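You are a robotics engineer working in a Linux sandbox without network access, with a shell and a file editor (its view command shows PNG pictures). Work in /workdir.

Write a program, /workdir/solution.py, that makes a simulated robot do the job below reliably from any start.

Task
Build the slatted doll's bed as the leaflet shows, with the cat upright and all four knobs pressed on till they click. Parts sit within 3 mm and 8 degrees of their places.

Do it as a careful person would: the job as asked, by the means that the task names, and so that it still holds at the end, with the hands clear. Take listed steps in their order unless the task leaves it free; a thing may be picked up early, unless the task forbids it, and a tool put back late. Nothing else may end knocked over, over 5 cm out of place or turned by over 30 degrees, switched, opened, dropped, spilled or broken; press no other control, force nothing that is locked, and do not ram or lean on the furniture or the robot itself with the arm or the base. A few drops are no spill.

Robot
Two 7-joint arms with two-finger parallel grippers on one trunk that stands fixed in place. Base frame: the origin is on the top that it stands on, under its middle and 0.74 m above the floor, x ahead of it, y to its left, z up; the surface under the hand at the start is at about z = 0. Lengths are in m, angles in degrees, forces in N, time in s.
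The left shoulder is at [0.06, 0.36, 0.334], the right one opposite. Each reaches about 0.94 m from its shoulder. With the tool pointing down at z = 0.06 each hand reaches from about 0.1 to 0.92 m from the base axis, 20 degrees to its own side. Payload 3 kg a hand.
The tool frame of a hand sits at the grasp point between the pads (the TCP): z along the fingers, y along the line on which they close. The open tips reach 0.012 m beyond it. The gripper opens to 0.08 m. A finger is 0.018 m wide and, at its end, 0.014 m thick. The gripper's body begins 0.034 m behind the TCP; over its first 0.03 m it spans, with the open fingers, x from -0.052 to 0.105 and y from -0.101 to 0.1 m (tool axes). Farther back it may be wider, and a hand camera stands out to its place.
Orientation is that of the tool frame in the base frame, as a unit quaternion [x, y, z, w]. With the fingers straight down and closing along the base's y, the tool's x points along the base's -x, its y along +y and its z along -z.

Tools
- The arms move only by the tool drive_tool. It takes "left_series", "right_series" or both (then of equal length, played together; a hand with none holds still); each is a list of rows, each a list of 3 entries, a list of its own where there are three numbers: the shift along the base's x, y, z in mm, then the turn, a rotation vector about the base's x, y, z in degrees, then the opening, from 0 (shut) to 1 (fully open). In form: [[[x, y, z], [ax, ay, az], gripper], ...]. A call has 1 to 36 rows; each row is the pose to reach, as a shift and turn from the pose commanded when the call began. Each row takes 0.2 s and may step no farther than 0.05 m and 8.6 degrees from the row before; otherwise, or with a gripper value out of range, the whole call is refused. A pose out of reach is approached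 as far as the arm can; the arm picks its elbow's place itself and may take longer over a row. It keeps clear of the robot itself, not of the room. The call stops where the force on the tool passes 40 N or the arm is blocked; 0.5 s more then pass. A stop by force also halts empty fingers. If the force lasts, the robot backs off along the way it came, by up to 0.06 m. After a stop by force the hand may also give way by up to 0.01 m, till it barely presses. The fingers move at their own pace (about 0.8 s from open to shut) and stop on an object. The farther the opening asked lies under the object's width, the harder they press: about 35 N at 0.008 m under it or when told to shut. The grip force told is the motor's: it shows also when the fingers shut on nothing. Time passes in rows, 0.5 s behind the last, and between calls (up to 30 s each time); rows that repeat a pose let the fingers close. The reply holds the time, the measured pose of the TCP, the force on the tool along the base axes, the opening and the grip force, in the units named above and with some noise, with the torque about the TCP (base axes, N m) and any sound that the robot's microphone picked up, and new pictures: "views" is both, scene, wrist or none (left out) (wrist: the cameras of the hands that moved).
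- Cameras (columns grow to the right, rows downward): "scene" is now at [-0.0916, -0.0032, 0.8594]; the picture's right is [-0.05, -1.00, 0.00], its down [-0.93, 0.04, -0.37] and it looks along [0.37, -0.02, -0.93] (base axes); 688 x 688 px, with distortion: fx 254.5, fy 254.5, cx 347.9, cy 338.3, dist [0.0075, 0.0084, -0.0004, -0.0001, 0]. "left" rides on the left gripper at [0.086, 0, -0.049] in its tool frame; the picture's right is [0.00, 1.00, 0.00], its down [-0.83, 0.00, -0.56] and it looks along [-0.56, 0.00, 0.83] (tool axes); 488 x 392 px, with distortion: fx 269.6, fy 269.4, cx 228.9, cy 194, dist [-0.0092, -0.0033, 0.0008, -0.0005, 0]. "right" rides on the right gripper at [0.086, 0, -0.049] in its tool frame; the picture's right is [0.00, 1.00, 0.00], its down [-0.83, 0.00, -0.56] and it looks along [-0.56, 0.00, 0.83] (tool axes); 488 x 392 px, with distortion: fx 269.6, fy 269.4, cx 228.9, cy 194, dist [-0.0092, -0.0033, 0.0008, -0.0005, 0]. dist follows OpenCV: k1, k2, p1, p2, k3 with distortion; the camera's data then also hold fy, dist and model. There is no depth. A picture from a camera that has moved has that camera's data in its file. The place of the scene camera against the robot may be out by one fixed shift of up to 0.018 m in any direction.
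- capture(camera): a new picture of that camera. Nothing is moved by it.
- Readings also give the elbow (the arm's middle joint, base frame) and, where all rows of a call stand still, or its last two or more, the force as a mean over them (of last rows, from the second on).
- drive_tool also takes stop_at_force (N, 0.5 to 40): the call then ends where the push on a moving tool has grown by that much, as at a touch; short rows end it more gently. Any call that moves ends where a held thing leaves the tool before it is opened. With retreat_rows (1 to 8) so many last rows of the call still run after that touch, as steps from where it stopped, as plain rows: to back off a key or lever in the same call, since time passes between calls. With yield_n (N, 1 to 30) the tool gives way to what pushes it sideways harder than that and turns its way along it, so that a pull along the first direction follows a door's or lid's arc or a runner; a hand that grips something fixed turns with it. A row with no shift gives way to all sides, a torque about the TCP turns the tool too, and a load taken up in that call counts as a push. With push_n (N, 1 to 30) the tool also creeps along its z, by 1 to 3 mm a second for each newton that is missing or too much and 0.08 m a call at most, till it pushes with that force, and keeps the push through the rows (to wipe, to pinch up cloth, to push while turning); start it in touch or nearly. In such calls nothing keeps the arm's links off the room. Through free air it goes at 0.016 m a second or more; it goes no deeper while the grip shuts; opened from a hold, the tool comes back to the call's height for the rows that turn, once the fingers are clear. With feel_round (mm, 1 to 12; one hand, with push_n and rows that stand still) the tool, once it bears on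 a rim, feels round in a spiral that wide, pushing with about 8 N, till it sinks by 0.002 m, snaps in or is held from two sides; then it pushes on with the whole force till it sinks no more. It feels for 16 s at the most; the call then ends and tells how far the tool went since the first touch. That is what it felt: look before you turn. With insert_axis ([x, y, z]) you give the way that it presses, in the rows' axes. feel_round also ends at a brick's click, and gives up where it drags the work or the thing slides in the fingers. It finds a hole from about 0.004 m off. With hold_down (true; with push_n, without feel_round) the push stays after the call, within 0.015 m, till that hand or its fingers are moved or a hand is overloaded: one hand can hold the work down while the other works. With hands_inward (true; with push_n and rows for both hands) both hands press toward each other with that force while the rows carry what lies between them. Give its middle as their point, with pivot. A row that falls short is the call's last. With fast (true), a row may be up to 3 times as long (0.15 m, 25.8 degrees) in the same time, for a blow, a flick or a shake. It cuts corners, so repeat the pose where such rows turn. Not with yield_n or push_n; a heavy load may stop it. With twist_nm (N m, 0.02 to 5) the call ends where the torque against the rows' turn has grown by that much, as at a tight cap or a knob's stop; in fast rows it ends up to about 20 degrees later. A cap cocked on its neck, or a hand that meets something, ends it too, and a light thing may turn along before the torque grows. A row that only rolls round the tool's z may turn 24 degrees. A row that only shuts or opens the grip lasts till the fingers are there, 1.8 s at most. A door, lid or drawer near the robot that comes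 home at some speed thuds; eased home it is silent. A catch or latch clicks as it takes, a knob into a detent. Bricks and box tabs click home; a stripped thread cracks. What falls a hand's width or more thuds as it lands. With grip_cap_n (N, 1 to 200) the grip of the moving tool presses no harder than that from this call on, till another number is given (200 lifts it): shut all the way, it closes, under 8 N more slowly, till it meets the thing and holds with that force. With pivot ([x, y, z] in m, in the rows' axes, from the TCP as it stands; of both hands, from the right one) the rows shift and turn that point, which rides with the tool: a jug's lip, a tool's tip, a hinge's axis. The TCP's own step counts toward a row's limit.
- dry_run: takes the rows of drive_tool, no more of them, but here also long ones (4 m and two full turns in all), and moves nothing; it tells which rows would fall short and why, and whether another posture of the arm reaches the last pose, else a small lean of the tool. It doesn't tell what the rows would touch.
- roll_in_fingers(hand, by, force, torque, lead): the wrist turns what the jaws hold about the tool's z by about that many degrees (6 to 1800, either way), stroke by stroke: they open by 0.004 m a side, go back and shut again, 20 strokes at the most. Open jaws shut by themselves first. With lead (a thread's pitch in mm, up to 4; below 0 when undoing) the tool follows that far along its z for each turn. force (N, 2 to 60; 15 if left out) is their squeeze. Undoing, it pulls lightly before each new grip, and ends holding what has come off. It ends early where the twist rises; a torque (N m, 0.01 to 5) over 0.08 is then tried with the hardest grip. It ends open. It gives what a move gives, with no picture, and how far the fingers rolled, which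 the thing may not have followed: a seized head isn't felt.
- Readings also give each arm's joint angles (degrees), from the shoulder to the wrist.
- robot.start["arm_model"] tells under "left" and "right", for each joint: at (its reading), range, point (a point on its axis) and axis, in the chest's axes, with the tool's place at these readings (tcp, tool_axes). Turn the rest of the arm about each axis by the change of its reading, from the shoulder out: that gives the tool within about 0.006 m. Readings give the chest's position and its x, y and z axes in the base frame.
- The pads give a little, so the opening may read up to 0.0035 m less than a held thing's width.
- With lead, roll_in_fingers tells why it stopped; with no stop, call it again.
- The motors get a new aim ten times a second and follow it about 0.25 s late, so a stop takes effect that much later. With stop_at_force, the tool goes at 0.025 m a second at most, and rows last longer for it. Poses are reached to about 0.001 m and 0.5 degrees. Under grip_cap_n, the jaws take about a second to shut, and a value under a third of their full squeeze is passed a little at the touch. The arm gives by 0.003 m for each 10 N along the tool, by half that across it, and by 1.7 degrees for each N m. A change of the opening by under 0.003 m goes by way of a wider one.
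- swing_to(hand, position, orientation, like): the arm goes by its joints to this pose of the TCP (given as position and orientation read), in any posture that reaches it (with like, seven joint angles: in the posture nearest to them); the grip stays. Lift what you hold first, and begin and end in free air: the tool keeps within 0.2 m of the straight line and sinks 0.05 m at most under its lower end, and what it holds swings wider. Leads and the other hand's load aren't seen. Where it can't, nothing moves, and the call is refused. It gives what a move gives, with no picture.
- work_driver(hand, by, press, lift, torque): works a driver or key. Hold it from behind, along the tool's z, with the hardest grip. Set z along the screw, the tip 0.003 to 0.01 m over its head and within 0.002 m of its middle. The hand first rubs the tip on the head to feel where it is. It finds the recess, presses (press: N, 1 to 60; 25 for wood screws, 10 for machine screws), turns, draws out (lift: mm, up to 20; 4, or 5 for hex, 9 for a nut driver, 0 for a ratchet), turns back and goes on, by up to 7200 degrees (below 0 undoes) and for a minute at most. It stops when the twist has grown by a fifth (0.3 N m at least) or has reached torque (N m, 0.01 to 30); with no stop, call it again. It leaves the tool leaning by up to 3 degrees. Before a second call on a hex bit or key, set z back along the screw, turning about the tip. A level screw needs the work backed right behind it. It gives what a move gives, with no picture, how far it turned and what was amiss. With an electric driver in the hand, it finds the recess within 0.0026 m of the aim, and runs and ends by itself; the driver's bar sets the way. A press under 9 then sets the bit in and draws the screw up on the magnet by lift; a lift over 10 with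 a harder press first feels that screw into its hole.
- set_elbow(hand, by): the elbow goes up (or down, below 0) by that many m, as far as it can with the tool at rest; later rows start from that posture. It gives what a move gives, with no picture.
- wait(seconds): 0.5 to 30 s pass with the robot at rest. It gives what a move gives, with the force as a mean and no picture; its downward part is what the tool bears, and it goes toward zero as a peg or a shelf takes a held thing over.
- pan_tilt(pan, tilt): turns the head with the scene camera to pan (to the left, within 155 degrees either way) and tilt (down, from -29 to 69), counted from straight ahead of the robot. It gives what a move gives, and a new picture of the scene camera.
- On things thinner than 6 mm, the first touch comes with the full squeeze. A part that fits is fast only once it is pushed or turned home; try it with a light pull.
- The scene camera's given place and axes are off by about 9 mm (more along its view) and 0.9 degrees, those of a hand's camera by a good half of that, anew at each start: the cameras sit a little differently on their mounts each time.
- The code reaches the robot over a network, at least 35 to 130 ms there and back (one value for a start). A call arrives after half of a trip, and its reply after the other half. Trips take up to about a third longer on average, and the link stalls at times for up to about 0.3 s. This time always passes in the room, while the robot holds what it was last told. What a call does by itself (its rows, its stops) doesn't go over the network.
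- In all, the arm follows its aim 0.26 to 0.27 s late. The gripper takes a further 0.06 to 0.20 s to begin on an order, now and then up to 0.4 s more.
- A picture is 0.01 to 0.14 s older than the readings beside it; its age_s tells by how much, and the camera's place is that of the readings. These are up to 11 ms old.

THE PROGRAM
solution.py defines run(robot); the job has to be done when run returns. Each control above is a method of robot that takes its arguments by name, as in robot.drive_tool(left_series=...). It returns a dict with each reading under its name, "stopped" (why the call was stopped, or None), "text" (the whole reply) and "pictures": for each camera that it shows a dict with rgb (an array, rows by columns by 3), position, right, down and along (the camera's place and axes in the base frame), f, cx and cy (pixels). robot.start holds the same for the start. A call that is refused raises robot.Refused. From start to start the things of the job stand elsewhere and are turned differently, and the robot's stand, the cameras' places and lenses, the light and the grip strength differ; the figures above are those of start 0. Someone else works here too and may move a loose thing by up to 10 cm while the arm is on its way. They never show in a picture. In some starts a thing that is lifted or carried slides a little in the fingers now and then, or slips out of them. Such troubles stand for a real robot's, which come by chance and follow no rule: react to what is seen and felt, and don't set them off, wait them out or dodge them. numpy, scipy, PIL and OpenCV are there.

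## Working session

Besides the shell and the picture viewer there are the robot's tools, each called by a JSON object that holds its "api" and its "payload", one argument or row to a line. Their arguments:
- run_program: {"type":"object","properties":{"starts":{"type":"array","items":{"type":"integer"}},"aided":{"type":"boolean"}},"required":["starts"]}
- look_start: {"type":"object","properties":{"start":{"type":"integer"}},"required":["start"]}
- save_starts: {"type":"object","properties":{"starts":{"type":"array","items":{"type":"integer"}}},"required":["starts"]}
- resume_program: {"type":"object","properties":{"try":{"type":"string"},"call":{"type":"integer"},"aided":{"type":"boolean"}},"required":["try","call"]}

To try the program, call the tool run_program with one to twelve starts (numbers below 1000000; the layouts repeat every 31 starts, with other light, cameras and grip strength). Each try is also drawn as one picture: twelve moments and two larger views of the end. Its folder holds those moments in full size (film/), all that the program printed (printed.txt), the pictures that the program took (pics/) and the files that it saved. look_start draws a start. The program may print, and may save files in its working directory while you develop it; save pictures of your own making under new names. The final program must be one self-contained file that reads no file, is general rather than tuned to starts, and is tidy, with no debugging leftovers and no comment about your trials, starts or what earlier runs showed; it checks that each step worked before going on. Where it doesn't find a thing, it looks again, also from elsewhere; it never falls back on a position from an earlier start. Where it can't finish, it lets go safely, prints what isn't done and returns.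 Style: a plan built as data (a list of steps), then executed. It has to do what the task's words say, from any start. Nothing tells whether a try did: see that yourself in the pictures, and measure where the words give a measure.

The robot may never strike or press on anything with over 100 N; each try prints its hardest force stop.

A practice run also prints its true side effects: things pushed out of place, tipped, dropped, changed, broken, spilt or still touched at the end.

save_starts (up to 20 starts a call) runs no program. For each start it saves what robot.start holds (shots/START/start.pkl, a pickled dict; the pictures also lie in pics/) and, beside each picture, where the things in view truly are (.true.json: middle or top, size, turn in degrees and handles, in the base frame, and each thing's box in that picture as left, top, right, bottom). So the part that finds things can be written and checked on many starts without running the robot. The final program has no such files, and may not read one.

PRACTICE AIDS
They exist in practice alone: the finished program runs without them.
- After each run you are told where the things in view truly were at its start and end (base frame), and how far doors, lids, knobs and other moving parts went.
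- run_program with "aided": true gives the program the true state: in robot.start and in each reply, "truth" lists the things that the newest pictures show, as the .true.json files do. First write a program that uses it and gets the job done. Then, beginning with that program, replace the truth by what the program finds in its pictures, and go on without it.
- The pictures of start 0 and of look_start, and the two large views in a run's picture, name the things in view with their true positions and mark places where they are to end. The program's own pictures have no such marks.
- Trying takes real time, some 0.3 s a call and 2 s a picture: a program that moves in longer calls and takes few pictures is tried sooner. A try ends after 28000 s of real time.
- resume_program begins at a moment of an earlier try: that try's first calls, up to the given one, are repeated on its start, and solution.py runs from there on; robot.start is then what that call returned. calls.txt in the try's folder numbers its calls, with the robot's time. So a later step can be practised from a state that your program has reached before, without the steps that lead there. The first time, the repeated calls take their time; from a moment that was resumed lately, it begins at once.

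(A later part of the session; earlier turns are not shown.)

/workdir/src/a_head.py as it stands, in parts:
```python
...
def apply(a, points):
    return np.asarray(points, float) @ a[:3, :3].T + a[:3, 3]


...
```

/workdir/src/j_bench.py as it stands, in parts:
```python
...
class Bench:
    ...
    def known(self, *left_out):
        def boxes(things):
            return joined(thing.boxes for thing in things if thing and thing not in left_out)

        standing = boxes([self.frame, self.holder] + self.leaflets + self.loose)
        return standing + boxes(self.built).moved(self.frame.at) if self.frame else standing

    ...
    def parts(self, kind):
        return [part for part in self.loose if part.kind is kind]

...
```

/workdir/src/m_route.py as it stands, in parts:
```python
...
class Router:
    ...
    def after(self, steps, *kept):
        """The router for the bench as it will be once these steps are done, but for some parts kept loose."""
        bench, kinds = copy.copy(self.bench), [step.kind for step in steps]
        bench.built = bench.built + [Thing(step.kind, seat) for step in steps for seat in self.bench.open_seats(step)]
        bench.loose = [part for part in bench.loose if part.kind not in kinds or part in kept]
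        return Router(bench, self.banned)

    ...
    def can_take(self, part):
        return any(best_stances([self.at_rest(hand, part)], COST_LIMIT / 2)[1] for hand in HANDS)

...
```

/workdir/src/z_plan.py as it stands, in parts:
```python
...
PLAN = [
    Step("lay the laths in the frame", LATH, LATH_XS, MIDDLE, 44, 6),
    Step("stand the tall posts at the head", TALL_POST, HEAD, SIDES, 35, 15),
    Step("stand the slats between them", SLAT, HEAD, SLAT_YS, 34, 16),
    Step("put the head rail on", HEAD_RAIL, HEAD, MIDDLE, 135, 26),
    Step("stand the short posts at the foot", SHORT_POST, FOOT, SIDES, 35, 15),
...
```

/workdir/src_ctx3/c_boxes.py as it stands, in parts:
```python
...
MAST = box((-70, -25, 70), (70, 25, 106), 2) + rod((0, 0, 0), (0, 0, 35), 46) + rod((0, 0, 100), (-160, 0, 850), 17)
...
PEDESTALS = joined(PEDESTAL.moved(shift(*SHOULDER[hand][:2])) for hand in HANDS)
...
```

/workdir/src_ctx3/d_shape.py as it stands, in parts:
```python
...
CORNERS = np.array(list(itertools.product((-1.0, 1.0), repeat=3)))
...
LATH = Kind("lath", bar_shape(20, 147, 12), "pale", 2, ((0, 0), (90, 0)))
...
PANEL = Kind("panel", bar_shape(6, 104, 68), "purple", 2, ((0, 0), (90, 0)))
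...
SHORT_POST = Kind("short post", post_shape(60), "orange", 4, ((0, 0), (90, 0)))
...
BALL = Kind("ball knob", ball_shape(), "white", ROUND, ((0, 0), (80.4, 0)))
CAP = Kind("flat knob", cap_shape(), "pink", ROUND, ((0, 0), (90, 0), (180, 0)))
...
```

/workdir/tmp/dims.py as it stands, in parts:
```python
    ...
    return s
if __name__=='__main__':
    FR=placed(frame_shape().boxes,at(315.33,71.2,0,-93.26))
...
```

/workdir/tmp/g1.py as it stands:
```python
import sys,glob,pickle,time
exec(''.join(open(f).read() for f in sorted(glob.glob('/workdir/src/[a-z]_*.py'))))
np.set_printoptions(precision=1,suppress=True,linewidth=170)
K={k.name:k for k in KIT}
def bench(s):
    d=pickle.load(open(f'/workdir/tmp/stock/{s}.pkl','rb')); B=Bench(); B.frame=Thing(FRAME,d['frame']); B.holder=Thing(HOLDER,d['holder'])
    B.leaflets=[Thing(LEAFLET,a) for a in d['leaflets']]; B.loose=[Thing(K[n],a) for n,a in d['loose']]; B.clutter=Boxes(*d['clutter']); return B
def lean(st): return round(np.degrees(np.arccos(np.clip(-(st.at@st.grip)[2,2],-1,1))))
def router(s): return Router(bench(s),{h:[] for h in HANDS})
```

```bash
cd /workdir && cat src/e_view.py src/h_calibrate.py src/i_find.py
```

```text
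# ---------------------------------------------------------------- pictures and fitting shapes to them

TO_LINEAR = ((np.arange(256) / 255) ** 2.2).astype(np.float32)


PAINTS = {"orange": [((0.76, -1.8, 0), (0.38, 0.9, 9))], "pale": [((0.37, -0.55, 0.3), (0.17, 0.25, 1.5))],
          "brown": [((0.68, -0.5, -0.8), (0.2, 0.3, 1.5))], "purple": [((0.47, 0.65, 0), (0.35, 0.35, 9))],
          "pink": [((1.05, 0.22, 0), (0.45, 0.25, 9))], "table": [((0, 0, 0), (0.24, 0.3, 9))],
          "white": [((0.13, -0.09, 1.0), (0.2, 0.2, 0.8)), ((0.29, -0.19, 0.2), (0.17, 0.17, 0.65))]}


class Camera:
    """What has been learnt of a camera: how it sits on its mount, and the tint that the table has in it."""

    def __init__(self):
        self.mount_error, self.tints = np.zeros(6), []


class View:
    """A picture from a hand's camera. What is learnt of that camera later on applies to it as well."""

    def __init__(self, picture, source, tool, body):
        axes = Rotation.from_matrix(np.array([picture["right"], picture["down"], picture["along"]]).T).as_matrix()
        self.lens, self.source, self.body = picture, source, body
        self.light = TO_LINEAR[picture["rgb"]]
        self.tool = pose(tool[:3, 3], axes @ MOUNT[:3, :3].T)
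        self.nominal = self.tool @ MOUNT
        if self.nominal[2, 3] > 0.33:
            source.tints.append(np.median(self.log_colours()[:260:4, ::4].reshape(-1, 3), 0))

    @property
    def camera(self):
        return self.nominal @ twist(self.source.mount_error)

    def log_colours(self):
        """Per pixel the logarithms of red to green, of blue to green and of the brightness."""
        mix = np.float32([[1, -1, 0], [0, -1, 1], [1 / 3] * 3])
        return cv2.transform(np.log(cv2.GaussianBlur(self.light, (0, 0), 0.8) + 0.003), mix)

    def colours(self):
        """The same, as differences from the table round about, which takes out the light and the camera's cast."""
        colours = self.log_colours()
        small, tint = colours[4::8, 4::8].copy(), np.median(self.source.tints, 0).astype(np.float32)
        table = np.zeros_like(small) + np.float32([tint[0], tint[1], np.median(small[..., 2])])
        width = min(0.05 * self.lens["f"] / self.nominal[2, 3] / 8, 12)
        for spread in ((0.17, 0.2, 9), (0.1, 0.12, 0.5), (0.08, 0.1, 0.35)):
            weight = np.exp(-0.5 * (((small - table) / np.float32(spread)) ** 2).sum(2, keepdims=True))
            table = ((cv2.GaussianBlur(small * weight, (0, 0), width) + 0.01 * table)
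                     / (cv2.GaussianBlur(weight, (0, 0), width)[..., None] + 0.01))
        return colours - cv2.resize(table, colours.shape[1::-1])

    def uncovered(self, boxes):
        """A mask of the pixels that show neither these boxes nor the robot."""
        boxes, mask = boxes + self.body, np.ones(self.light.shape[:2], np.float32)
        own = CORNERS[:, None] * boxes.half[:, None, None] + boxes.skin[:, None, None, None] * STAR
        where = inverse(self.camera) @ boxes.where
        for seen in own.reshape(len(boxes), -1, 3) @ where[:, :3, :3].transpose(0, 2, 1) + where[:, None, :3, 3]:
            if seen[:, 2].max() > 0.01:
                pixels = seen[:, :2] / np.maximum(seen[:, 2:], 0.01) * self.lens["f"] + [self.lens["cx"], self.lens["cy"]]
                cv2.fillConvexPoly(mask, cv2.convexHull(pixels.round().astype(np.int32)), 0)
        return mask

    def edge_field(self):
        """Per pixel, the doubled angle across the edge there as a vector: about 1 long on an edge of any contrast."""
        soft = cv2.GaussianBlur(np.log(self.light + 0.01), (0, 0), 0.7)
        across, down = (cv2.Scharr(soft, -1, *way, scale=1 / 32) for way in ((1, 0), (0, 1)))
        xx, yy, xy = (across * across).sum(2), (down * down).sum(2), (across * down).sum(2)
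        level = 1.6 * cv2.GaussianBlur(xx + yy, (0, 0), 1.6) + 4 * np.median(xx + yy) + 0.001
        return np.dstack([xx - yy, 2 * xy]) / level[..., None]

    def project(self, points, camera=None):
        """Pixels of points in the base frame; far outside the picture for points that it can't show."""
        seen = apply(inverse(self.camera if camera is None else camera), points)
        depth = np.maximum(seen[..., 2], 0.005)
        a, b = np.clip(seen[..., 0] / depth, -2, 2), np.clip(seen[..., 1] / depth, -2, 2)
        a = np.where(seen[..., 2] > 0.005, a, 2.0)
        k1, k2, p1, p2 = self.lens["dist"][:4]
        r2 = a * a + b * b
        bulge = 1 + k1 * r2 + k2 * r2 * r2
        u = self.lens["f"] * (a * bulge + 2 * p1 * a * b + p2 * (r2 + 2 * a * a)) + self.lens["cx"]
        v = self.lens["fy"] * (b * bulge + p1 * (r2 + 2 * b * b) + 2 * p2 * a * b) + self.lens["cy"]
        return np.stack([u, v], -1)

    def inside(self, pixels, border=2):
        height, width = self.light.shape[:2]
        return ((pixels >= border) & (pixels < [width - 1 - border, height - 1 - border])).all(-1)


def likeness(colours, paint):
    """How much colours, as differences from the table's, look like a paint: from 0 to 1."""
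    misses = [(((colours - middle) / spread) ** 2).sum(-1) for middle, spread in np.float32(PAINTS[paint])]
    return 1 / (1 + np.min(misses, 0) ** 3)


def sample(image, pixels, method=cv2.INTER_LINEAR):
    """The image's values at a two-dimensional array of pixels."""
    pixels = pixels.astype(np.float32)
    return cv2.remap(image, pixels[..., 0], pixels[..., 1], method, borderMode=cv2.BORDER_REPLICATE)


def visible_edges(view, shape, at, blockers, spacing=3.0):
    """Edge points (in the shape's axes) that the view shows, their pixels and their normals in the picture."""
    eye = view.camera[:3, 3]
    own_eye = apply(inverse(at), eye)
    points, tangents = shape.edges(own_eye, view.lens["f"], spacing)
    world = apply(at, points)
    pixels = view.project(world)
    run = view.project(apply(at, points + 1e-4 * tangents)) - pixels
    keep = view.inside(pixels) & (np.abs(run).max(1) > 0)
    keep[keep] = ~hidden(points[keep], own_eye, shape.cores, -0.4 * MM)
    keep[keep] = ~hidden(world[keep], eye, view.body + blockers, 0.7 * MM)
    run = unit(run[keep])
    return points[keep], pixels[keep], np.stack([-run[:, 1], run[:, 0]], 1)


def contrast_across(view, pixels, normals, reach):
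    """The change of colour at quarter pixels along each normal, up to reach to both sides."""
    steps = np.arange(-reach - 1.0, reach + 1.01, 0.25)
    lines = pixels[:, None] + steps[None, :, None] * normals[:, None]
    along = normals[:, None, ::-1] * [1, -1]
    profile = sum(sample(view.light, lines + k * along, cv2.INTER_CUBIC) for k in (-1, 0, 1)) / 3
    profile /= np.sqrt(np.maximum(profile.mean(1, keepdims=True), 0) + 0.01)
    return steps[2:-2], np.linalg.norm(profile[:, 4:] - profile[:, :-4], axis=2)


def match_edges(view, pixels, normals, reach):
    """How far along its normal each point's edge is in the picture, and how much that is worth (0 to 1)."""
    steps, change = contrast_across(view, pixels, normals, reach)
    middle = change[:, 2:-2]
    peaks = (middle >= change[:, 1:-3]) & (middle >= change[:, 3:-1])
    merit = peaks * np.sqrt(middle) * np.exp(-0.7 * (steps[2:-2] / reach) ** 2)
    rows, best = np.arange(len(pixels)), merit.argmax(1) + 2
    before, top, after = change[rows, best - 2], change[rows, best], change[rows, best + 2]
    offset = steps[best] + np.clip(0.25 * (before - after) / np.minimum(before - 2 * top + after, -1e-6), -0.3, 0.3)
    return offset, np.clip((top - 0.015) / 0.06, 0, 1) * (merit.max(1) > 0)


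def fit(model, spread, reaches=(3.0, 2.0, 1.5)):
    """Fits parameters, expected at zero with this spread, to the edges in pictures.

    model(values) lists (view, camera pose, shape, its pose, boxes in the way).
    Returns the values, their covariance and the share of the edges that the pictures bear out.
    """
    spread = np.array(spread, float)
    values, information, agreement = np.zeros(len(spread)), np.eye(len(spread)), 0.0
    for reach in reaches:
        matches = []
        for view, camera, shape, at, blockers in model(values * spread):
            seen_at = view.camera @ inverse(camera) @ at
            points, pixels, normals = visible_edges(view, shape, seen_at, blockers.moved(seen_at @ inverse(at)))
            offset, worth = match_edges(view, pixels, normals, reach) if len(points) else (np.zeros(0),) * 2
            matches.append((points, pixels + offset[:, None] * normals, normals, worth))
        worth = np.concatenate([m[3] for m in matches])
        if worth.sum() < 6:
            return values * spread, np.diag(spread ** 2), 0.0

        def misses(x):
            return np.concatenate([((view.project(apply(at, points), camera) - aim) * normals).sum(1)
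                                   for (view, camera, _, at, _), (points, aim, normals, _) in
                                   zip(model(x * spread), matches)])

        miss = misses(values)
        slopes = np.stack([misses(values + 1e-3 * e) - miss for e in np.eye(len(values))], 1) / 1e-3
        step = np.zeros(len(values))
        for scale in np.geomspace(reach / 2, reach / 5, 6):
            weight = worth / (1 + ((miss + slopes @ step) / scale) ** 2) ** 1.5
            information = (slopes.T * weight) @ slopes + np.eye(len(values))
            step = -np.linalg.solve(information, slopes.T @ (weight * miss) + values)
        values = values + step
        agreement = float((np.sqrt(worth) * (np.abs(miss + slopes @ step) < 0.8)).mean())
    return values * spread, np.linalg.inv(information) * np.outer(spread, spread), agreement


def search(views, shape, at, blockers, reach, turn_reach=0.0, step=None, doubt=8, plane=None):
    """Slides and turns a shape in the x-y plane of a pose, by default the level; gives the pose that suits best.

    The score is a mean over the edge points in view and so many more (doubt) that count for nothing.
    """
    plane = shift(*apply(at, shape.middle)) if plane is None else plane
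    pixel_sizes = [np.linalg.norm(view.nominal[:3, 3] - plane[:3, 3]) / view.lens["f"] for view in views]
    step = step or max(reach / 8, 0.6 * min(pixel_sizes))
    line = np.arange(-np.ceil(reach / step), np.ceil(reach / step) + 1) * step
    slides = np.stack(np.meshgrid(line, line), -1).reshape(-1, 2)
    lever = np.linalg.norm(apply(inverse(plane) @ at, shape.corners)[:, :2], axis=1).max()
    count = int(np.ceil(np.radians(turn_reach) * lever / (1.5 * step)))
    turned = [plane @ turn("z", angle) @ inverse(plane) @ at for angle in np.linspace(-turn_reach, turn_reach, 2 * count + 1)]
    total, counts = np.zeros((len(turned), len(slides))), np.full((len(turned), 1), doubt)
    for view, pixel in zip(views, pixel_sizes):
        field = None
        for k, candidate in enumerate(turned):
            points, pixels, normals = visible_edges(view, shape, candidate, blockers, max(2, shape.radius / pixel / 16))
            if not len(points):
                continue
            if field is None:
                field = cv2.GaussianBlur(view.edge_field, (0, 0), max(0.3, 0.5 * step / pixel))
            world = apply(candidate, points)
            slopes = np.stack([view.project(world + 1e-3 * e) - pixels for e in plane[:3, :2].T], 1) / 1e-3
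            doubled = np.stack([normals[:, 0] ** 2 - normals[:, 1] ** 2, 2 * normals[:, 0] * normals[:, 1]], 1)
            total[k] += np.einsum("psk,pk->s", sample(field, pixels[:, None] + slides @ slopes), np.float32(doubled))
            counts[k] += len(points)
    i, j = np.unravel_index((total / counts).argmax(), total.shape)
    return shift(*plane[:3, :2] @ slides[j]) @ turned[i], float(total[i, j] / counts[i, 0])


# ---------------------------------------------------------------- calibrating the cameras on the bed frame

MOUNT_SPREAD = [0.003, 0.003, 0.006, 0.007, 0.007, 0.007]
LEVEL_SPREAD = [0.004, 0.004, 0.05]


def on_level(at, values):
    """A pose slid over the level by two values and turned about its own upright by a third."""
    return shift(*values[:2]) @ pose(at[:3, 3], axes_about(2, values[2]) @ at[:3, :3])


def sight_frame(view, frame, blockers):
    """Where the frame seems to be in one picture, for a camera that may sit a centimetre off; and how sure that is."""
    away, score = unit(frame[:3, 3] - view.camera[:3, 3]), 0.0
    for depths, reach, turn_reach in ((np.arange(-3, 4) * 0.007, 0.02, 2.0), (np.arange(-2, 3) * 0.002, 0.003, 0.6)):
        frame, score = max((search([view], FRAME.shape, shift(*away * depth) @ frame, blockers, reach, turn_reach)
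                            for depth in depths), key=lambda found: found[1])
    return frame, score


def calibrate(views, frame, blockers):
    """Finds how the cameras sit on their mounts, and the frame's pose, from pictures of the frame."""
    sightings = []
    for view in views:
        if len(visible_edges(view, FRAME.shape, frame, blockers, 12.0)[0]) > 25:
            seen_at, score = sight_frame(view, frame, blockers)
            points = visible_edges(view, FRAME.shape, seen_at, blockers, 12.0)[0]
            if score > 0.3:
                sightings.append((view, points, view.project(apply(seen_at, points))))
    cameras = list(dict.fromkeys(view.source for view, _, _ in sightings))
    if not cameras:
        return frame, 0.0
    spread = np.array(LEVEL_SPREAD + MOUNT_SPREAD * len(cameras))
    guess = np.zeros(len(spread))

    def model(values):
        errors = dict(zip(cameras, (guess + values)[3:].reshape(-1, 6)))
        return [(view, view.nominal @ twist(errors[view.source]), FRAME.shape, on_level(frame, guess + values), blockers)
                for view, _, _ in sightings]

    def misses(scaled):
        return np.concatenate([scaled * 3] + [
            (view.project(apply(at, points), camera) - pixels).ravel()
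            for (view, camera, _, at, _), (_, points, pixels) in zip(model(scaled * spread), sightings)])

    guess = spread * least_squares(misses, guess, loss="soft_l1").x
    values, covariance, agreement = fit(model, spread, (3.0, 2.0, 1.5, 1.5))
    for camera, error in zip(cameras, (guess + values)[3:].reshape(-1, 6)):
        camera.mount_error = error
    return on_level(frame, guess + values), agreement


# ---------------------------------------------------------------- finding things in pictures

CELL = 0.0025
WHOLE_TABLE = np.array([[-0.1, -0.85], [0.75, 1.1]])
LIKELY, SURE = 0.42, 0.62


def overhead(views, paint, height, region, blockers):
    """A map of a level: how much of the paint the pictures show at each cell, and how many of them show the cell."""
    xs, ys = (np.arange(low, high, CELL) for low, high in region.T)
    votes, count = np.zeros((2, len(xs), len(ys)), np.float32)
    corners = np.stack(np.meshgrid(region[0, 0] + CELL * (np.arange(len(xs) // 4 + 1) * 4 + 1.5),
                                   region[0, 1] + CELL * (np.arange(len(ys) // 4 + 1) * 4 + 1.5), height,
                                   indexing="ij"), -1)[:, :, 0]
    for view in views:
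        pixels = cv2.resize(np.float32(view.project(corners)), None, fx=4, fy=4)[:len(xs), :len(ys)]
        shown = cv2.remap(view.uncovered(blockers), pixels, None, cv2.INTER_LINEAR)
        votes += shown * sample(likeness(view.colours, paint), pixels)
        count += shown
    return votes, count


def footprint(shape, at):
    """A mask of the cells that a shape covers from above, about its middle."""
    size = int(shape.radius / CELL) + 5
    mask = np.zeros((2 * size + 1,) * 2, np.uint8)
    pieces = shape.hulls or np.split(shape.corners, len(shape.boxes))
    for piece in pieces:
        cells = ((piece - shape.middle) @ at[:2, :3].T / CELL + size)[:, ::-1]
        cv2.fillConvexPoly(mask, cv2.convexHull((cells * 16).astype(np.int32)), 1, shift=4)
    return mask


def proposals(views, kind, rest, region, blockers, most):
    """The poses, in one way of resting, at which patches of the kind's paint have its outline: a list for each."""
    middle = apply(rest, kind.shape.middle)
    votes, count = overhead(views, kind.paint, middle[2] + 0.2 * (middle[2] - rest_height(kind, rest)), region, blockers)
    share = votes / (count + 0.6)
    lever = np.linalg.norm((apply(rest, kind.shape.corners) - middle)[:, :2], axis=1).max()
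    period = 360 / kind.alike if abs(rest[2, 2]) > 0.9 else 360
    yaws = np.arange(0, period, min(30.0, np.degrees(0.011 / lever)))
    best, best_yaw = np.zeros((2,) + share.shape, np.float32)
    for yaw in yaws:
        mask = footprint(kind.shape, turn("z", yaw) @ rest)
        inner = cv2.erode(mask, np.ones((2, 2))) if mask.sum() > 60 else mask
        ring = cv2.dilate(mask, np.ones((7, 7))) - cv2.dilate(mask, np.ones((3, 3)))
        match = cv2.filter2D(share, -1, np.float32(inner / inner.sum() - 0.8 * ring / ring.sum()))
        best_yaw[match > best] = yaw
        best = np.maximum(best, match)
    cells = np.argwhere((best == ndimage.maximum_filter(best, 9)) & (best > max(0.15, 0.25 * best.max())))
    cells = sorted(cells, key=lambda cell: -best[tuple(cell)])[:most]
    flips = (0, 180) if period > 180 else (0,)
    return [[shift(*region[0] + CELL * cell) @ turn("z", best_yaw[tuple(cell)] + flip) @ shift(*-middle[:2]) @ rest
             for flip in flips] for cell in cells]


def rest_height(kind, at):
    return apply(at, np.concatenate(kind.shape.hulls or [kind.shape.corners]))[:, 2].min()


def paint_share(views, kind, at, blockers):
    """How much of a thing that the pictures can show has its paint, and how many pictures' worth they show."""
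    cores = kind.shape.cores
    sizes = cores.half.prod(1)
    random = np.random.default_rng(0)
    which = random.choice(len(cores), 60, p=sizes / sizes.sum())
    points = apply(at, cores.where[which, :3, 3] + random.uniform(-1, 1, (60, 3)) * np.maximum(cores.half[which] - 0.002, 0))
    shares = [np.zeros(0)]
    for view in views:
        pixels = view.project(points)
        shown = view.inside(pixels) & ~hidden(points, view.camera[:3, 3], view.body + blockers)
        shares.append(likeness(sample(view.colours, pixels[None])[0], kind.paint)[shown])
    shares = np.concatenate(shares)
    return float(shares.sum() / (len(shares) + 3)), len(shares) / len(points)


def best_views(views, kind, at, blockers, most=4):
    """The pictures that show most of a thing's edges, for its size in them."""
    worth = [len(visible_edges(view, kind.shape, at, blockers, 4.0)[0]) for view in views]
    return [views[k] for k in np.argsort(worth)[::-1][:most] if worth[k] >= 4]


def follow(views, kind, at, blockers, reach=0.006, turn_reach=6.0):
    """Fixes a resting thing that is about at a pose. Gives its pose and how well the pictures bear it out (0 to 1)."""
    views = best_views(views, kind, at, blockers)
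    if not views:
        return at, 0.0
    turns = kind.alike < ROUND or abs(at[2, 2]) < 0.9
    at = search(views, kind.shape, at, blockers, reach, turn_reach * turns)[0]
    spread = np.multiply(LEVEL_SPREAD, [1, 1, max(turns, 1e-3)])
    values, _, agreement = fit(lambda v: [(view, view.camera, kind.shape, on_level(at, v), blockers) for view in views], spread)
    at = on_level(at, values)
    painted, shown = paint_share(views, kind, at, blockers)
    outline = search(views, kind.shape, at, blockers, 0.0)[1]
    print('   ', kind.name, at[:2, 3].round(3), round(at[2, 2], 1), 'agree %.2f outline %.2f paint %.2f shown %.1f' % (agreement, outline, painted, shown)) if VERBOSE > 1 else 0  #DEV
    return at, (agreement + outline) / 2 * min(1.0, 0.3 + painted) * min(1.0, 0.65 + shown / 4)


def track_frame(views, at, blockers):
    """The frame's pose from close by, where it was last seen or a few millimetres off; and how sure that is."""
    def fitted(start, reaches):
        values, _, agreement = fit(lambda v: [(view, view.camera, FRAME.shape, on_level(start, v), blockers)
                                              for view in views], [0.002, 0.002, 0.005], reaches)
        return on_level(start, values), agreement

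    found = fitted(at, (4.0, 2.5, 1.5))
    if found[1] < 0.8:
        slid = search(views, FRAME.shape, at, blockers, 0.009, 4.0)[0]
        found = max(found, fitted(slid, (3.0, 2.0, 1.5)), key=lambda item: item[1])
    return found


def track_held(view, kind, at, blockers):
    """The pose of a part between the pads, which may have slid or turned there; and how sure that is."""
    pads = view.tool @ shift(*PAD_MIDDLE) @ turn("x", 90)

    def fitted(start, reaches):
        def moved(values):
            return pads @ twist(values) @ inverse(pads) @ start

        spread = [0.002, 0.002, 0.0002, 0.002, 0.002, 0.003 if kind is CAP else 0.03]
        values, _, agreement = fit(lambda v: [(view, view.camera, kind.shape, moved(v), blockers)], spread, reaches)
        return moved(values), agreement

    found = fitted(at, (4.0, 2.5, 1.5))
    if found[1] < 0.75:
        for reach, turn_reach in ((0.012, 16.0), (0.003, 3.0)):
            at = search([view], kind.shape, at, blockers, reach, turn_reach, plane=pads)[0]
        found = max(found, fitted(at, (3.0, 2.0, 1.5)), key=lambda item: item[1])
    return found


def find(views, kind, blockers, region=WHOLE_TABLE, wanted=1, least=LIKELY):
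    """The likeliest poses of so many things of a kind, as (score, pose)."""
    found = []
    for rest in kind.rests:
        for guesses in proposals(views, kind, rest, region, blockers, wanted + 4):
            for guess in guesses:
                lever = np.linalg.norm(np.ptp(apply(guess, kind.shape.corners)[:, :2], axis=0)) / 2
                at, score = follow(views, kind, guess, blockers, 0.006, min(45.0, np.degrees(0.014 / lever)))
                found = distinct(kind, found + [(score, at)])
            if sum(score > SURE for score, _ in found) >= wanted:
                return found[:wanted]
    return [(score, at) for score, at in found[:wanted] if score > least]


def distinct(kind, found):
    """The surest first, and none that takes the room of a surer one."""
    kept, cores = [], kind.shape.cores
    for score, at in sorted(found, key=lambda item: -item[0]):
        if all(gaps(cores.moved(at), cores.moved(other)).min() > -0.002 for _, other in kept):
            kept.append((score, at))
    return kept


def find_leaflets(views):
    """The leaflets that stand along the far side of the table."""
    def best(at, *reaches):
        some = best_views(views, LEAFLET, at, Boxes(), 4)
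        return search(some, LEAFLET.shape, at, Boxes(), *reaches, doubt=100) if some else (at, 0.0)

    def apart_from(found, distance):
        kept = []
        for at, score in sorted(found, key=lambda item: -item[1]):
            if all(np.abs(at[:2, 3] - other[:2, 3]).max() > distance for other, _ in kept):
                kept.append((at, score))
        return kept

    rough = [best(shift(x, y), 0.055, 5.0, 0.007) for x in (0.47, 0.56, 0.65) for y in np.arange(-0.9, 1.0, 0.1)]
    exact = [best(at, 0.014, 2.0, 0.002) for at, _ in apart_from(rough, 0.015)[:12]]
    print('leaflets', [(at[:2, 3].round(3).tolist(), round(score, 2)) for at, score in apart_from(exact, 0.015)[:6]]) if VERBOSE else 0  #DEV
    return [at for at, score in apart_from(exact, 0.4) if score > 0.25]


def find_clutter(views, known):
    """Boxes over whatever else lies on the table: low ones over narrow patches, tall ones over wide patches."""
    region = np.array([[0.0, WHOLE_TABLE[0, 1]], [0.7, WHOLE_TABLE[1, 1]]])
    votes, count = overhead(views, "table", 0.015, region, known.grown(0.002))
    mask = cv2.morphologyEx(np.uint8((votes < 0.25 * count) & (count > 0.9)), cv2.MORPH_OPEN, np.ones((3, 3)))
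    labels, count = ndimage.label(mask)
    inset = ndimage.distance_transform_edt(mask) * CELL
    patches, boxes = [np.argwhere(labels == k + 1) for k in range(count)], Boxes()
    while patches:
        cells = patches.pop()
        middle, size, angle = cv2.minAreaRect(np.float32(cells))
        if len(cells) < 0.7 * size[0] * size[1] and min(size) * CELL > 0.03:
            along = cells[:, np.ptp(cells, axis=0).argmax()]
            patches += [cells[along <= along.mean()], cells[along > along.mean()]]
            continue
        height = 0.17 if inset[tuple(cells.T)].max() > 0.025 else 0.032
        at = shift(*region[0] + CELL * np.array(middle), height / 2) @ turn("z", angle)
        is_shadow = gaps(Boxes(at, (0, 0, height / 2)), known)[0] < 0.018 and min(size) * CELL < 0.025
        if not is_shadow:
            boxes += Boxes(at, ((size[0] + 1) * CELL / 2, (size[1] + 1) * CELL / 2, height / 2))
    return boxes
```

```bash
cd /workdir && ps aux | grep g3.py | head; cat /tmp/bash_jobs.1000/e469549aa631/stderr | tail; ls tmp/stock; cat tmp/vis.py tmp/f4.py tmp/lg.py tmp/tl.py tmp/dev_log.py build.sh
```

```text
agent     5159  0.0  0.0   4320  2652 ?        S    18:01   0:00 grep g3.py
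0.pkl
0.png
1.pkl
1.png
10.pkl
10.png
11.pkl
11.png
12.pkl
12.png
13.pkl
13.png
14.pkl
16.pkl
16.png
17.pkl
18.pkl
19.pkl
2.pkl
2.png
20.pkl
22.pkl
23.pkl
24.pkl
25.pkl
26.pkl
28.pkl
29.pkl
3.pkl
3.png
4.pkl
4.png
5.pkl
5.png
6.pkl
6.png
7.pkl
7.png
8.pkl
8.png
9.pkl
9.png
import sys; sys.path.insert(0,'/workdir/tmp')
from lg import *
import glob
exec(''.join(open(f).read() for f in sorted(glob.glob('/workdir/src/[a-y]_*.py'))))
ERR0={'left':np.array([.58,-1.27,-3.13,6.15,6.29,2.37])*1e-3,'right':np.array([3.28,2.08,-2.14,8.83,3.01,0])*1e-3,'scene':np.zeros(6)}
def cams(err=None):
    c={h:Camera() for h in HANDS}
    for h in HANDS:
        if err is not None: c[h].mount_error=err[h]
    return c
def rtool(r,h): return pose(r[h+'_position'],Rotation.from_quat(r[h+'_orientation']).as_matrix())
def getviews(run,C,only=None):
    V=[];last=None
    for i,(n,kw,r) in enumerate(load(run)):
        if 'left_position' in r: last=r
        if n!='capture' or (only is not None and not only(i,len(V))): continue
        for h,p in r.get('pictures',{}).items():
            if h=='scene': continue
            o=OTHER[h]; q=last[o+'_joint angles']
            body=MAST+PEDESTALS+arm_boxes(o,q)+hand_boxes(last[o+'_grip_width']).moved(rtool(last,o))+finger_boxes(last[h+'_grip_width']).moved(rtool(last,h))
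            v=View(p,C[h],rtool(last,h),body); v.name=h; v.rgb=p['rgb']; v.call=i; v.r=last; V.append(v)
    return V
def draw(v,items,sc=4,crop=True,pad=14,gain=1.0,size=None,rot=True,boxes=None):
    im=cv2.resize(np.clip(v.rgb[...,::-1]*gain,0,255).astype('u1'),None,fx=sc,fy=sc,interpolation=cv2.INTER_CUBIC); allp=[]
    for it in items:
        shape,at=it[:2]; bl=it[2] if len(it)>2 else Boxes()
        P,uv,n=visible_edges(v,shape,at,bl); allp.append(uv)
        for u in uv: cv2.circle(im,tuple(int(round(c*4)) for c in (u+0.5)*sc-0.5),4,(0,0,255),-1,cv2.LINE_AA,2)
    for w,h in (zip(boxes.where,boxes.half+boxes.skin[:,None]) if boxes is not None else ()):
        if (apply(inverse(v.camera),apply(w,CORNERS*h))[:,2]<0.02).any(): continue
        c=(v.project(apply(w,CORNERS*h))+0.5)*sc-0.5
        for i in range(8):
            for b in (1,2,4):
                if not i&b: cv2.line(im,tuple(int(a) for a in c[i]),tuple(int(a) for a in c[i|b]),(0,255,0),1,cv2.LINE_AA)
    if crop:
        allp=np.concatenate(allp)
        if len(allp)==0: return None
        lo=np.maximum(allp.min(0)-pad,0)*sc; hi=(allp.max(0)+pad)*sc
        im=im[int(lo[1]):int(hi[1]),int(lo[0]):int(hi[0])]
    if size: 
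        k=size/max(im.shape[:2]); im=cv2.resize(im,None,fx=k,fy=k,interpolation=cv2.INTER_AREA if k<1 else cv2.INTER_CUBIC)
    return np.ascontiguousarray(im[::-1,::-1]) if rot and v.name!='scene' else im
def sheet(ims,cols,out='/workdir/tmp/a.png'):
    ims=[i for i in ims if i is not None]
    H=max(i.shape[0] for i in ims);W=max(i.shape[1] for i in ims)
    ims=[np.pad(i,((0,H-i.shape[0]),(0,W-i.shape[1]),(0,0))) for i in ims]
    while len(ims)%cols: ims.append(ims[0]*0)
    cv2.imwrite(out,np.vstack([np.hstack(ims[i:i+cols]) for i in range(0,len(ims),cols)]))

KIND={'doll bed frame':FRAME,'bed lath':LATH,'headboard slat':SLAT,'footboard panel':PANEL,'tall bed post':TALL_POST,'short bed post':SHORT_POST,'head rail':HEAD_RAIL,'foot rail':FOOT_RAIL,'ball knob':BALL,'flat knob':CAP,'slat holder':HOLDER}
def truth_of(run):
    out=[]
    for n,kw,r in load(run):
        for t in r.get('truth') or []:
            if not any(t['name']==o['name'] and np.linalg.norm(np.subtract(t['centre'],o['centre']))<0.01 for o in out): out.append(t)
    return out
def true_pose(t):
    k=KIND[t['name']]; return shift(*t['centre'][:2])@turn('z',t['yaw'])
SURVEYS={s:14 for s in (0,12,16)}|{s:15 for s in (1,2,3,4,5,6,7,8,9,10,11,13)}
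def zero(): return {k:np.zeros(6) for k in ERR0}
def calibrated(run):
    """views of a full run with cameras calibrated as in the run"""
    C=cams(); V=getviews(run,C); n=next(i for i,v in enumerate(V) if v.r[v.name+'_grip_width']<.07 or i==len(V)-1)
    S=V[:n]; F=find([v for v in S if v.nominal[2,3]>.38][:11],FRAME,Boxes(),least=.2)[0][1]; F=calibrate(S[:11],F,Boxes())[0]; F=calibrate(S,F,Boxes())[0]
    F=max((track_frame(S[-6:],a,Boxes()) for a in (F,F@turn('z',180))),key=lambda f:f[1])[0]; F=calibrate(S,F,Boxes())[0]
    return V,F,n
from vis import *
import vis,time,os
np.set_printoptions(precision=1)
vis.VERBOSE=int(sys.argv[1])
def plan_view(B,extra=Boxes(),sc=700):
    im=np.full((int(.9*sc),int(1.9*sc),3),255,'u1')
    def poly(bx,c):
        for w,h in zip(bx.where,bx.half+bx.skin[:,None]):
            p=apply(w,CORNERS*h); cv2.polylines(im,[cv2.convexHull(np.int32(np.c_[1.1-p[:,1],.75-p[:,0]]*sc))],True,c,1)
    poly(B.known(),(0,0,0)); poly(B.clutter,(0,0,255)); poly(MAST+PEDESTALS,(180,180,180)); poly(extra,(255,0,0))
    return im
os.makedirs('stock',exist_ok=True)
for s in map(int,sys.argv[2:]):
    C=cams(); V=[v for v in getviews((SURVEYS[s],s),C) if v.nominal[2,3]>0.4]; T=truth_of((SURVEYS[s],s))
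    t=time.time(); F,a=calibrate(V,find(V,FRAME,Boxes(),least=.2)[0][1],Boxes())
    B=Bench(); B.frame=Thing(FRAME,F); B.take_stock(V)
    e=[min([np.linalg.norm(p.middle-t['centre'])*1e3 for p in B.loose+[B.frame] if p.kind is KIND[t['name']]]+[999]) for t in T if t['name'] in KIND and KIND[t['name']] is not HOLDER]
    sc={}
    for p in B.loose: sc.setdefault(p.kind.name,[]).append(follow(V,p.kind,p.at,B.known(p),0.002,1)[1])
    print(s,'cal',round(a,2),'lack',{k.name:B.lacking(k) for k in KIT if B.lacking(k)},'maxerr',np.sort(e)[-2:],'low',[(k,round(min(v),2)) for k,v in sc.items() if min(v)<.58],'leaf',len(B.leaflets))
    im=plan_view(B,sc=340); cv2.putText(im,str(s),(5,25),0,.8,(0,0,255),2); cv2.imwrite(f'stock/{s}.png',im)
    pickle.dump(dict(frame=F,holder=B.holder.at,leaflets=[l.at for l in B.leaflets],loose=[(p.kind.name,p.at) for p in B.loose],clutter=(B.clutter.where,B.clutter.half)),open(f'stock/{s}.pkl','wb'))
import pickle,sys,numpy as np,glob
sys.path.insert(0,'/workdir')
np.set_printoptions(precision=4,suppress=True,linewidth=170)
def rundir(run,start=None):
    return sorted(glob.glob(f'/workdir/runs/{int(run):03d}_*' if start is None else f'/workdir/runs/{int(run):03d}_start{start}'))[0]
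def load(run,start=None):
    if isinstance(run,tuple): run,start=run
    out=[]
    with open(rundir(run,start)+'/log.pkl','rb') as f:
        while True:
            try: out.append(pickle.load(f))
            except Exception: break
    return out
# timeline: tl.py run start [from to]
from lg import *
L=load(int(sys.argv[1]),int(sys.argv[2])); a=int(sys.argv[3]) if len(sys.argv)>3 else 0; b=int(sys.argv[4]) if len(sys.argv)>4 else None
last=None;n=0
for i,(name,kw,r) in enumerate(L):
    if 'refused' not in r and name!='start': n+=1
    if i in range(len(L))[a:b]:
        h=kw.get('hand') or kw.get('camera') or ('left' if 'left_series' in kw else 'right')
        if 'refused' in r: print(i,name,h,'REFUSED',r['refused'],np.round(kw.get('position',0),3),np.round(kw.get('like',0)))
        elif name=='capture': print(i,n,'capture',h)
        else: print(i,n,name[:5],h[0],r['t'],np.round(r[h+'_position'],4),np.round(r[h+'_joint angles']).astype(int),'w',r[h+'_grip_width'],'F',r[h+'_ft_force'],(r['stopped'] or '')[:30],[l for l in r['text'].splitlines() if l.startswith('heard')] or '')


# ---- dev logging
import pickle as _pickle, time as _time
class _Log:
    def __init__(self, robot):
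        self._r = robot; self.start = robot.start; self.Refused = robot.Refused
        self._f = open('log.pkl', 'wb'); self._n = 0
        _pickle.dump(('start', {}, robot.start), self._f); self._f.flush()
    def __getattr__(self, name):
        fn = getattr(self._r, name)
        def call(**kw):
            try:
                out = fn(**kw)
            except self.Refused as e:
                _pickle.dump((name, kw, {'refused': str(e)}), self._f); self._f.flush()
                raise
            self._n += 1
            _pickle.dump((name, kw, out), self._f); self._f.flush()
            return out
        return call
_run = run
def run(robot):
    return _run(_Log(robot))
#!/bin/bash
# usage: build.sh exp FILE | dev [FILE] | final
cd /workdir
case $1 in
 exp) cat src/[a-y]_*.py $2 tmp/dev_log.py > solution.py;;
 dev) cat src/[a-z]_*.py $2 tmp/dev_log.py > solution.py;;
 final) cat src/[a-z]_*.py | grep -v '#DEV$' > solution.py;;
esac
python -m py_compile solution.py && wc -l solution.py
```

```bash
cd /workdir/tmp && pkill -f g3.py; cat > g4.py <<'E'
from g1 import *
def plan_view(B,marks,sc=640,lab=''):
    im=np.full((int(.66*sc),int(1.25*sc),3),255,'u1')
    def poly(bx,c,t=1):
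        for w,h in zip(bx.where,bx.half+bx.skin[:,None]):
            p=apply(w,CORNERS*h); cv2.polylines(im,[cv2.convexHull(np.int32(np.c_[.68-p[:,1],.6-p[:,0]]*sc))],True,c,t)
    poly(B.known(),(0,0,0)); poly(B.clutter,(200,120,0)); poly(MAST+PEDESTALS,(180,180,180))
    for p,c in marks: poly(p.boxes,c,2)
    f=apply(B.frame.at,(.117,0,0)); cv2.putText(im,'F',tuple(np.int32([(.68-f[1])*sc-5,(.6-f[0])*sc+5])),0,.5,(0,120,0),2)
    cv2.putText(im,lab,(5,25),0,.8,(0,0,255),2)
    return im
if __name__=='__main__':
  ims=[]
  for s in map(int,sys.argv[2:]):
    R=router(s); B=R.bench; marks=[]
    for k,step in enumerate(PLAN):
        for p in B.parts(step.kind):
            if step.kind in (LATH,SHORT_POST,PANEL,BALL,CAP):
                now=R.can_take(p); L=R.after(PLAN[:k+1],p); late=L.can_take(p) if step.kind is LATH else R.after(PLAN[:k]).can_take(p)
                if not(now and late): marks.append((p,(0,0,255) if not now and not late else (0,160,255) if now else (255,0,255)))
    ims.append(plan_view(B,marks,lab=str(s)))
  while len(ims)%2: ims.append(ims[0]*0)
  cv2.imwrite(sys.argv[1],np.vstack([np.hstack(ims[i:i+2]) for i in range(0,len(ims),2)]))
E
(python g4.py a.png 0 1 2 3 4 9 &  python g4.py b.png 11 12 14 19 20 23; wait)
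```

```text
(no output)
```

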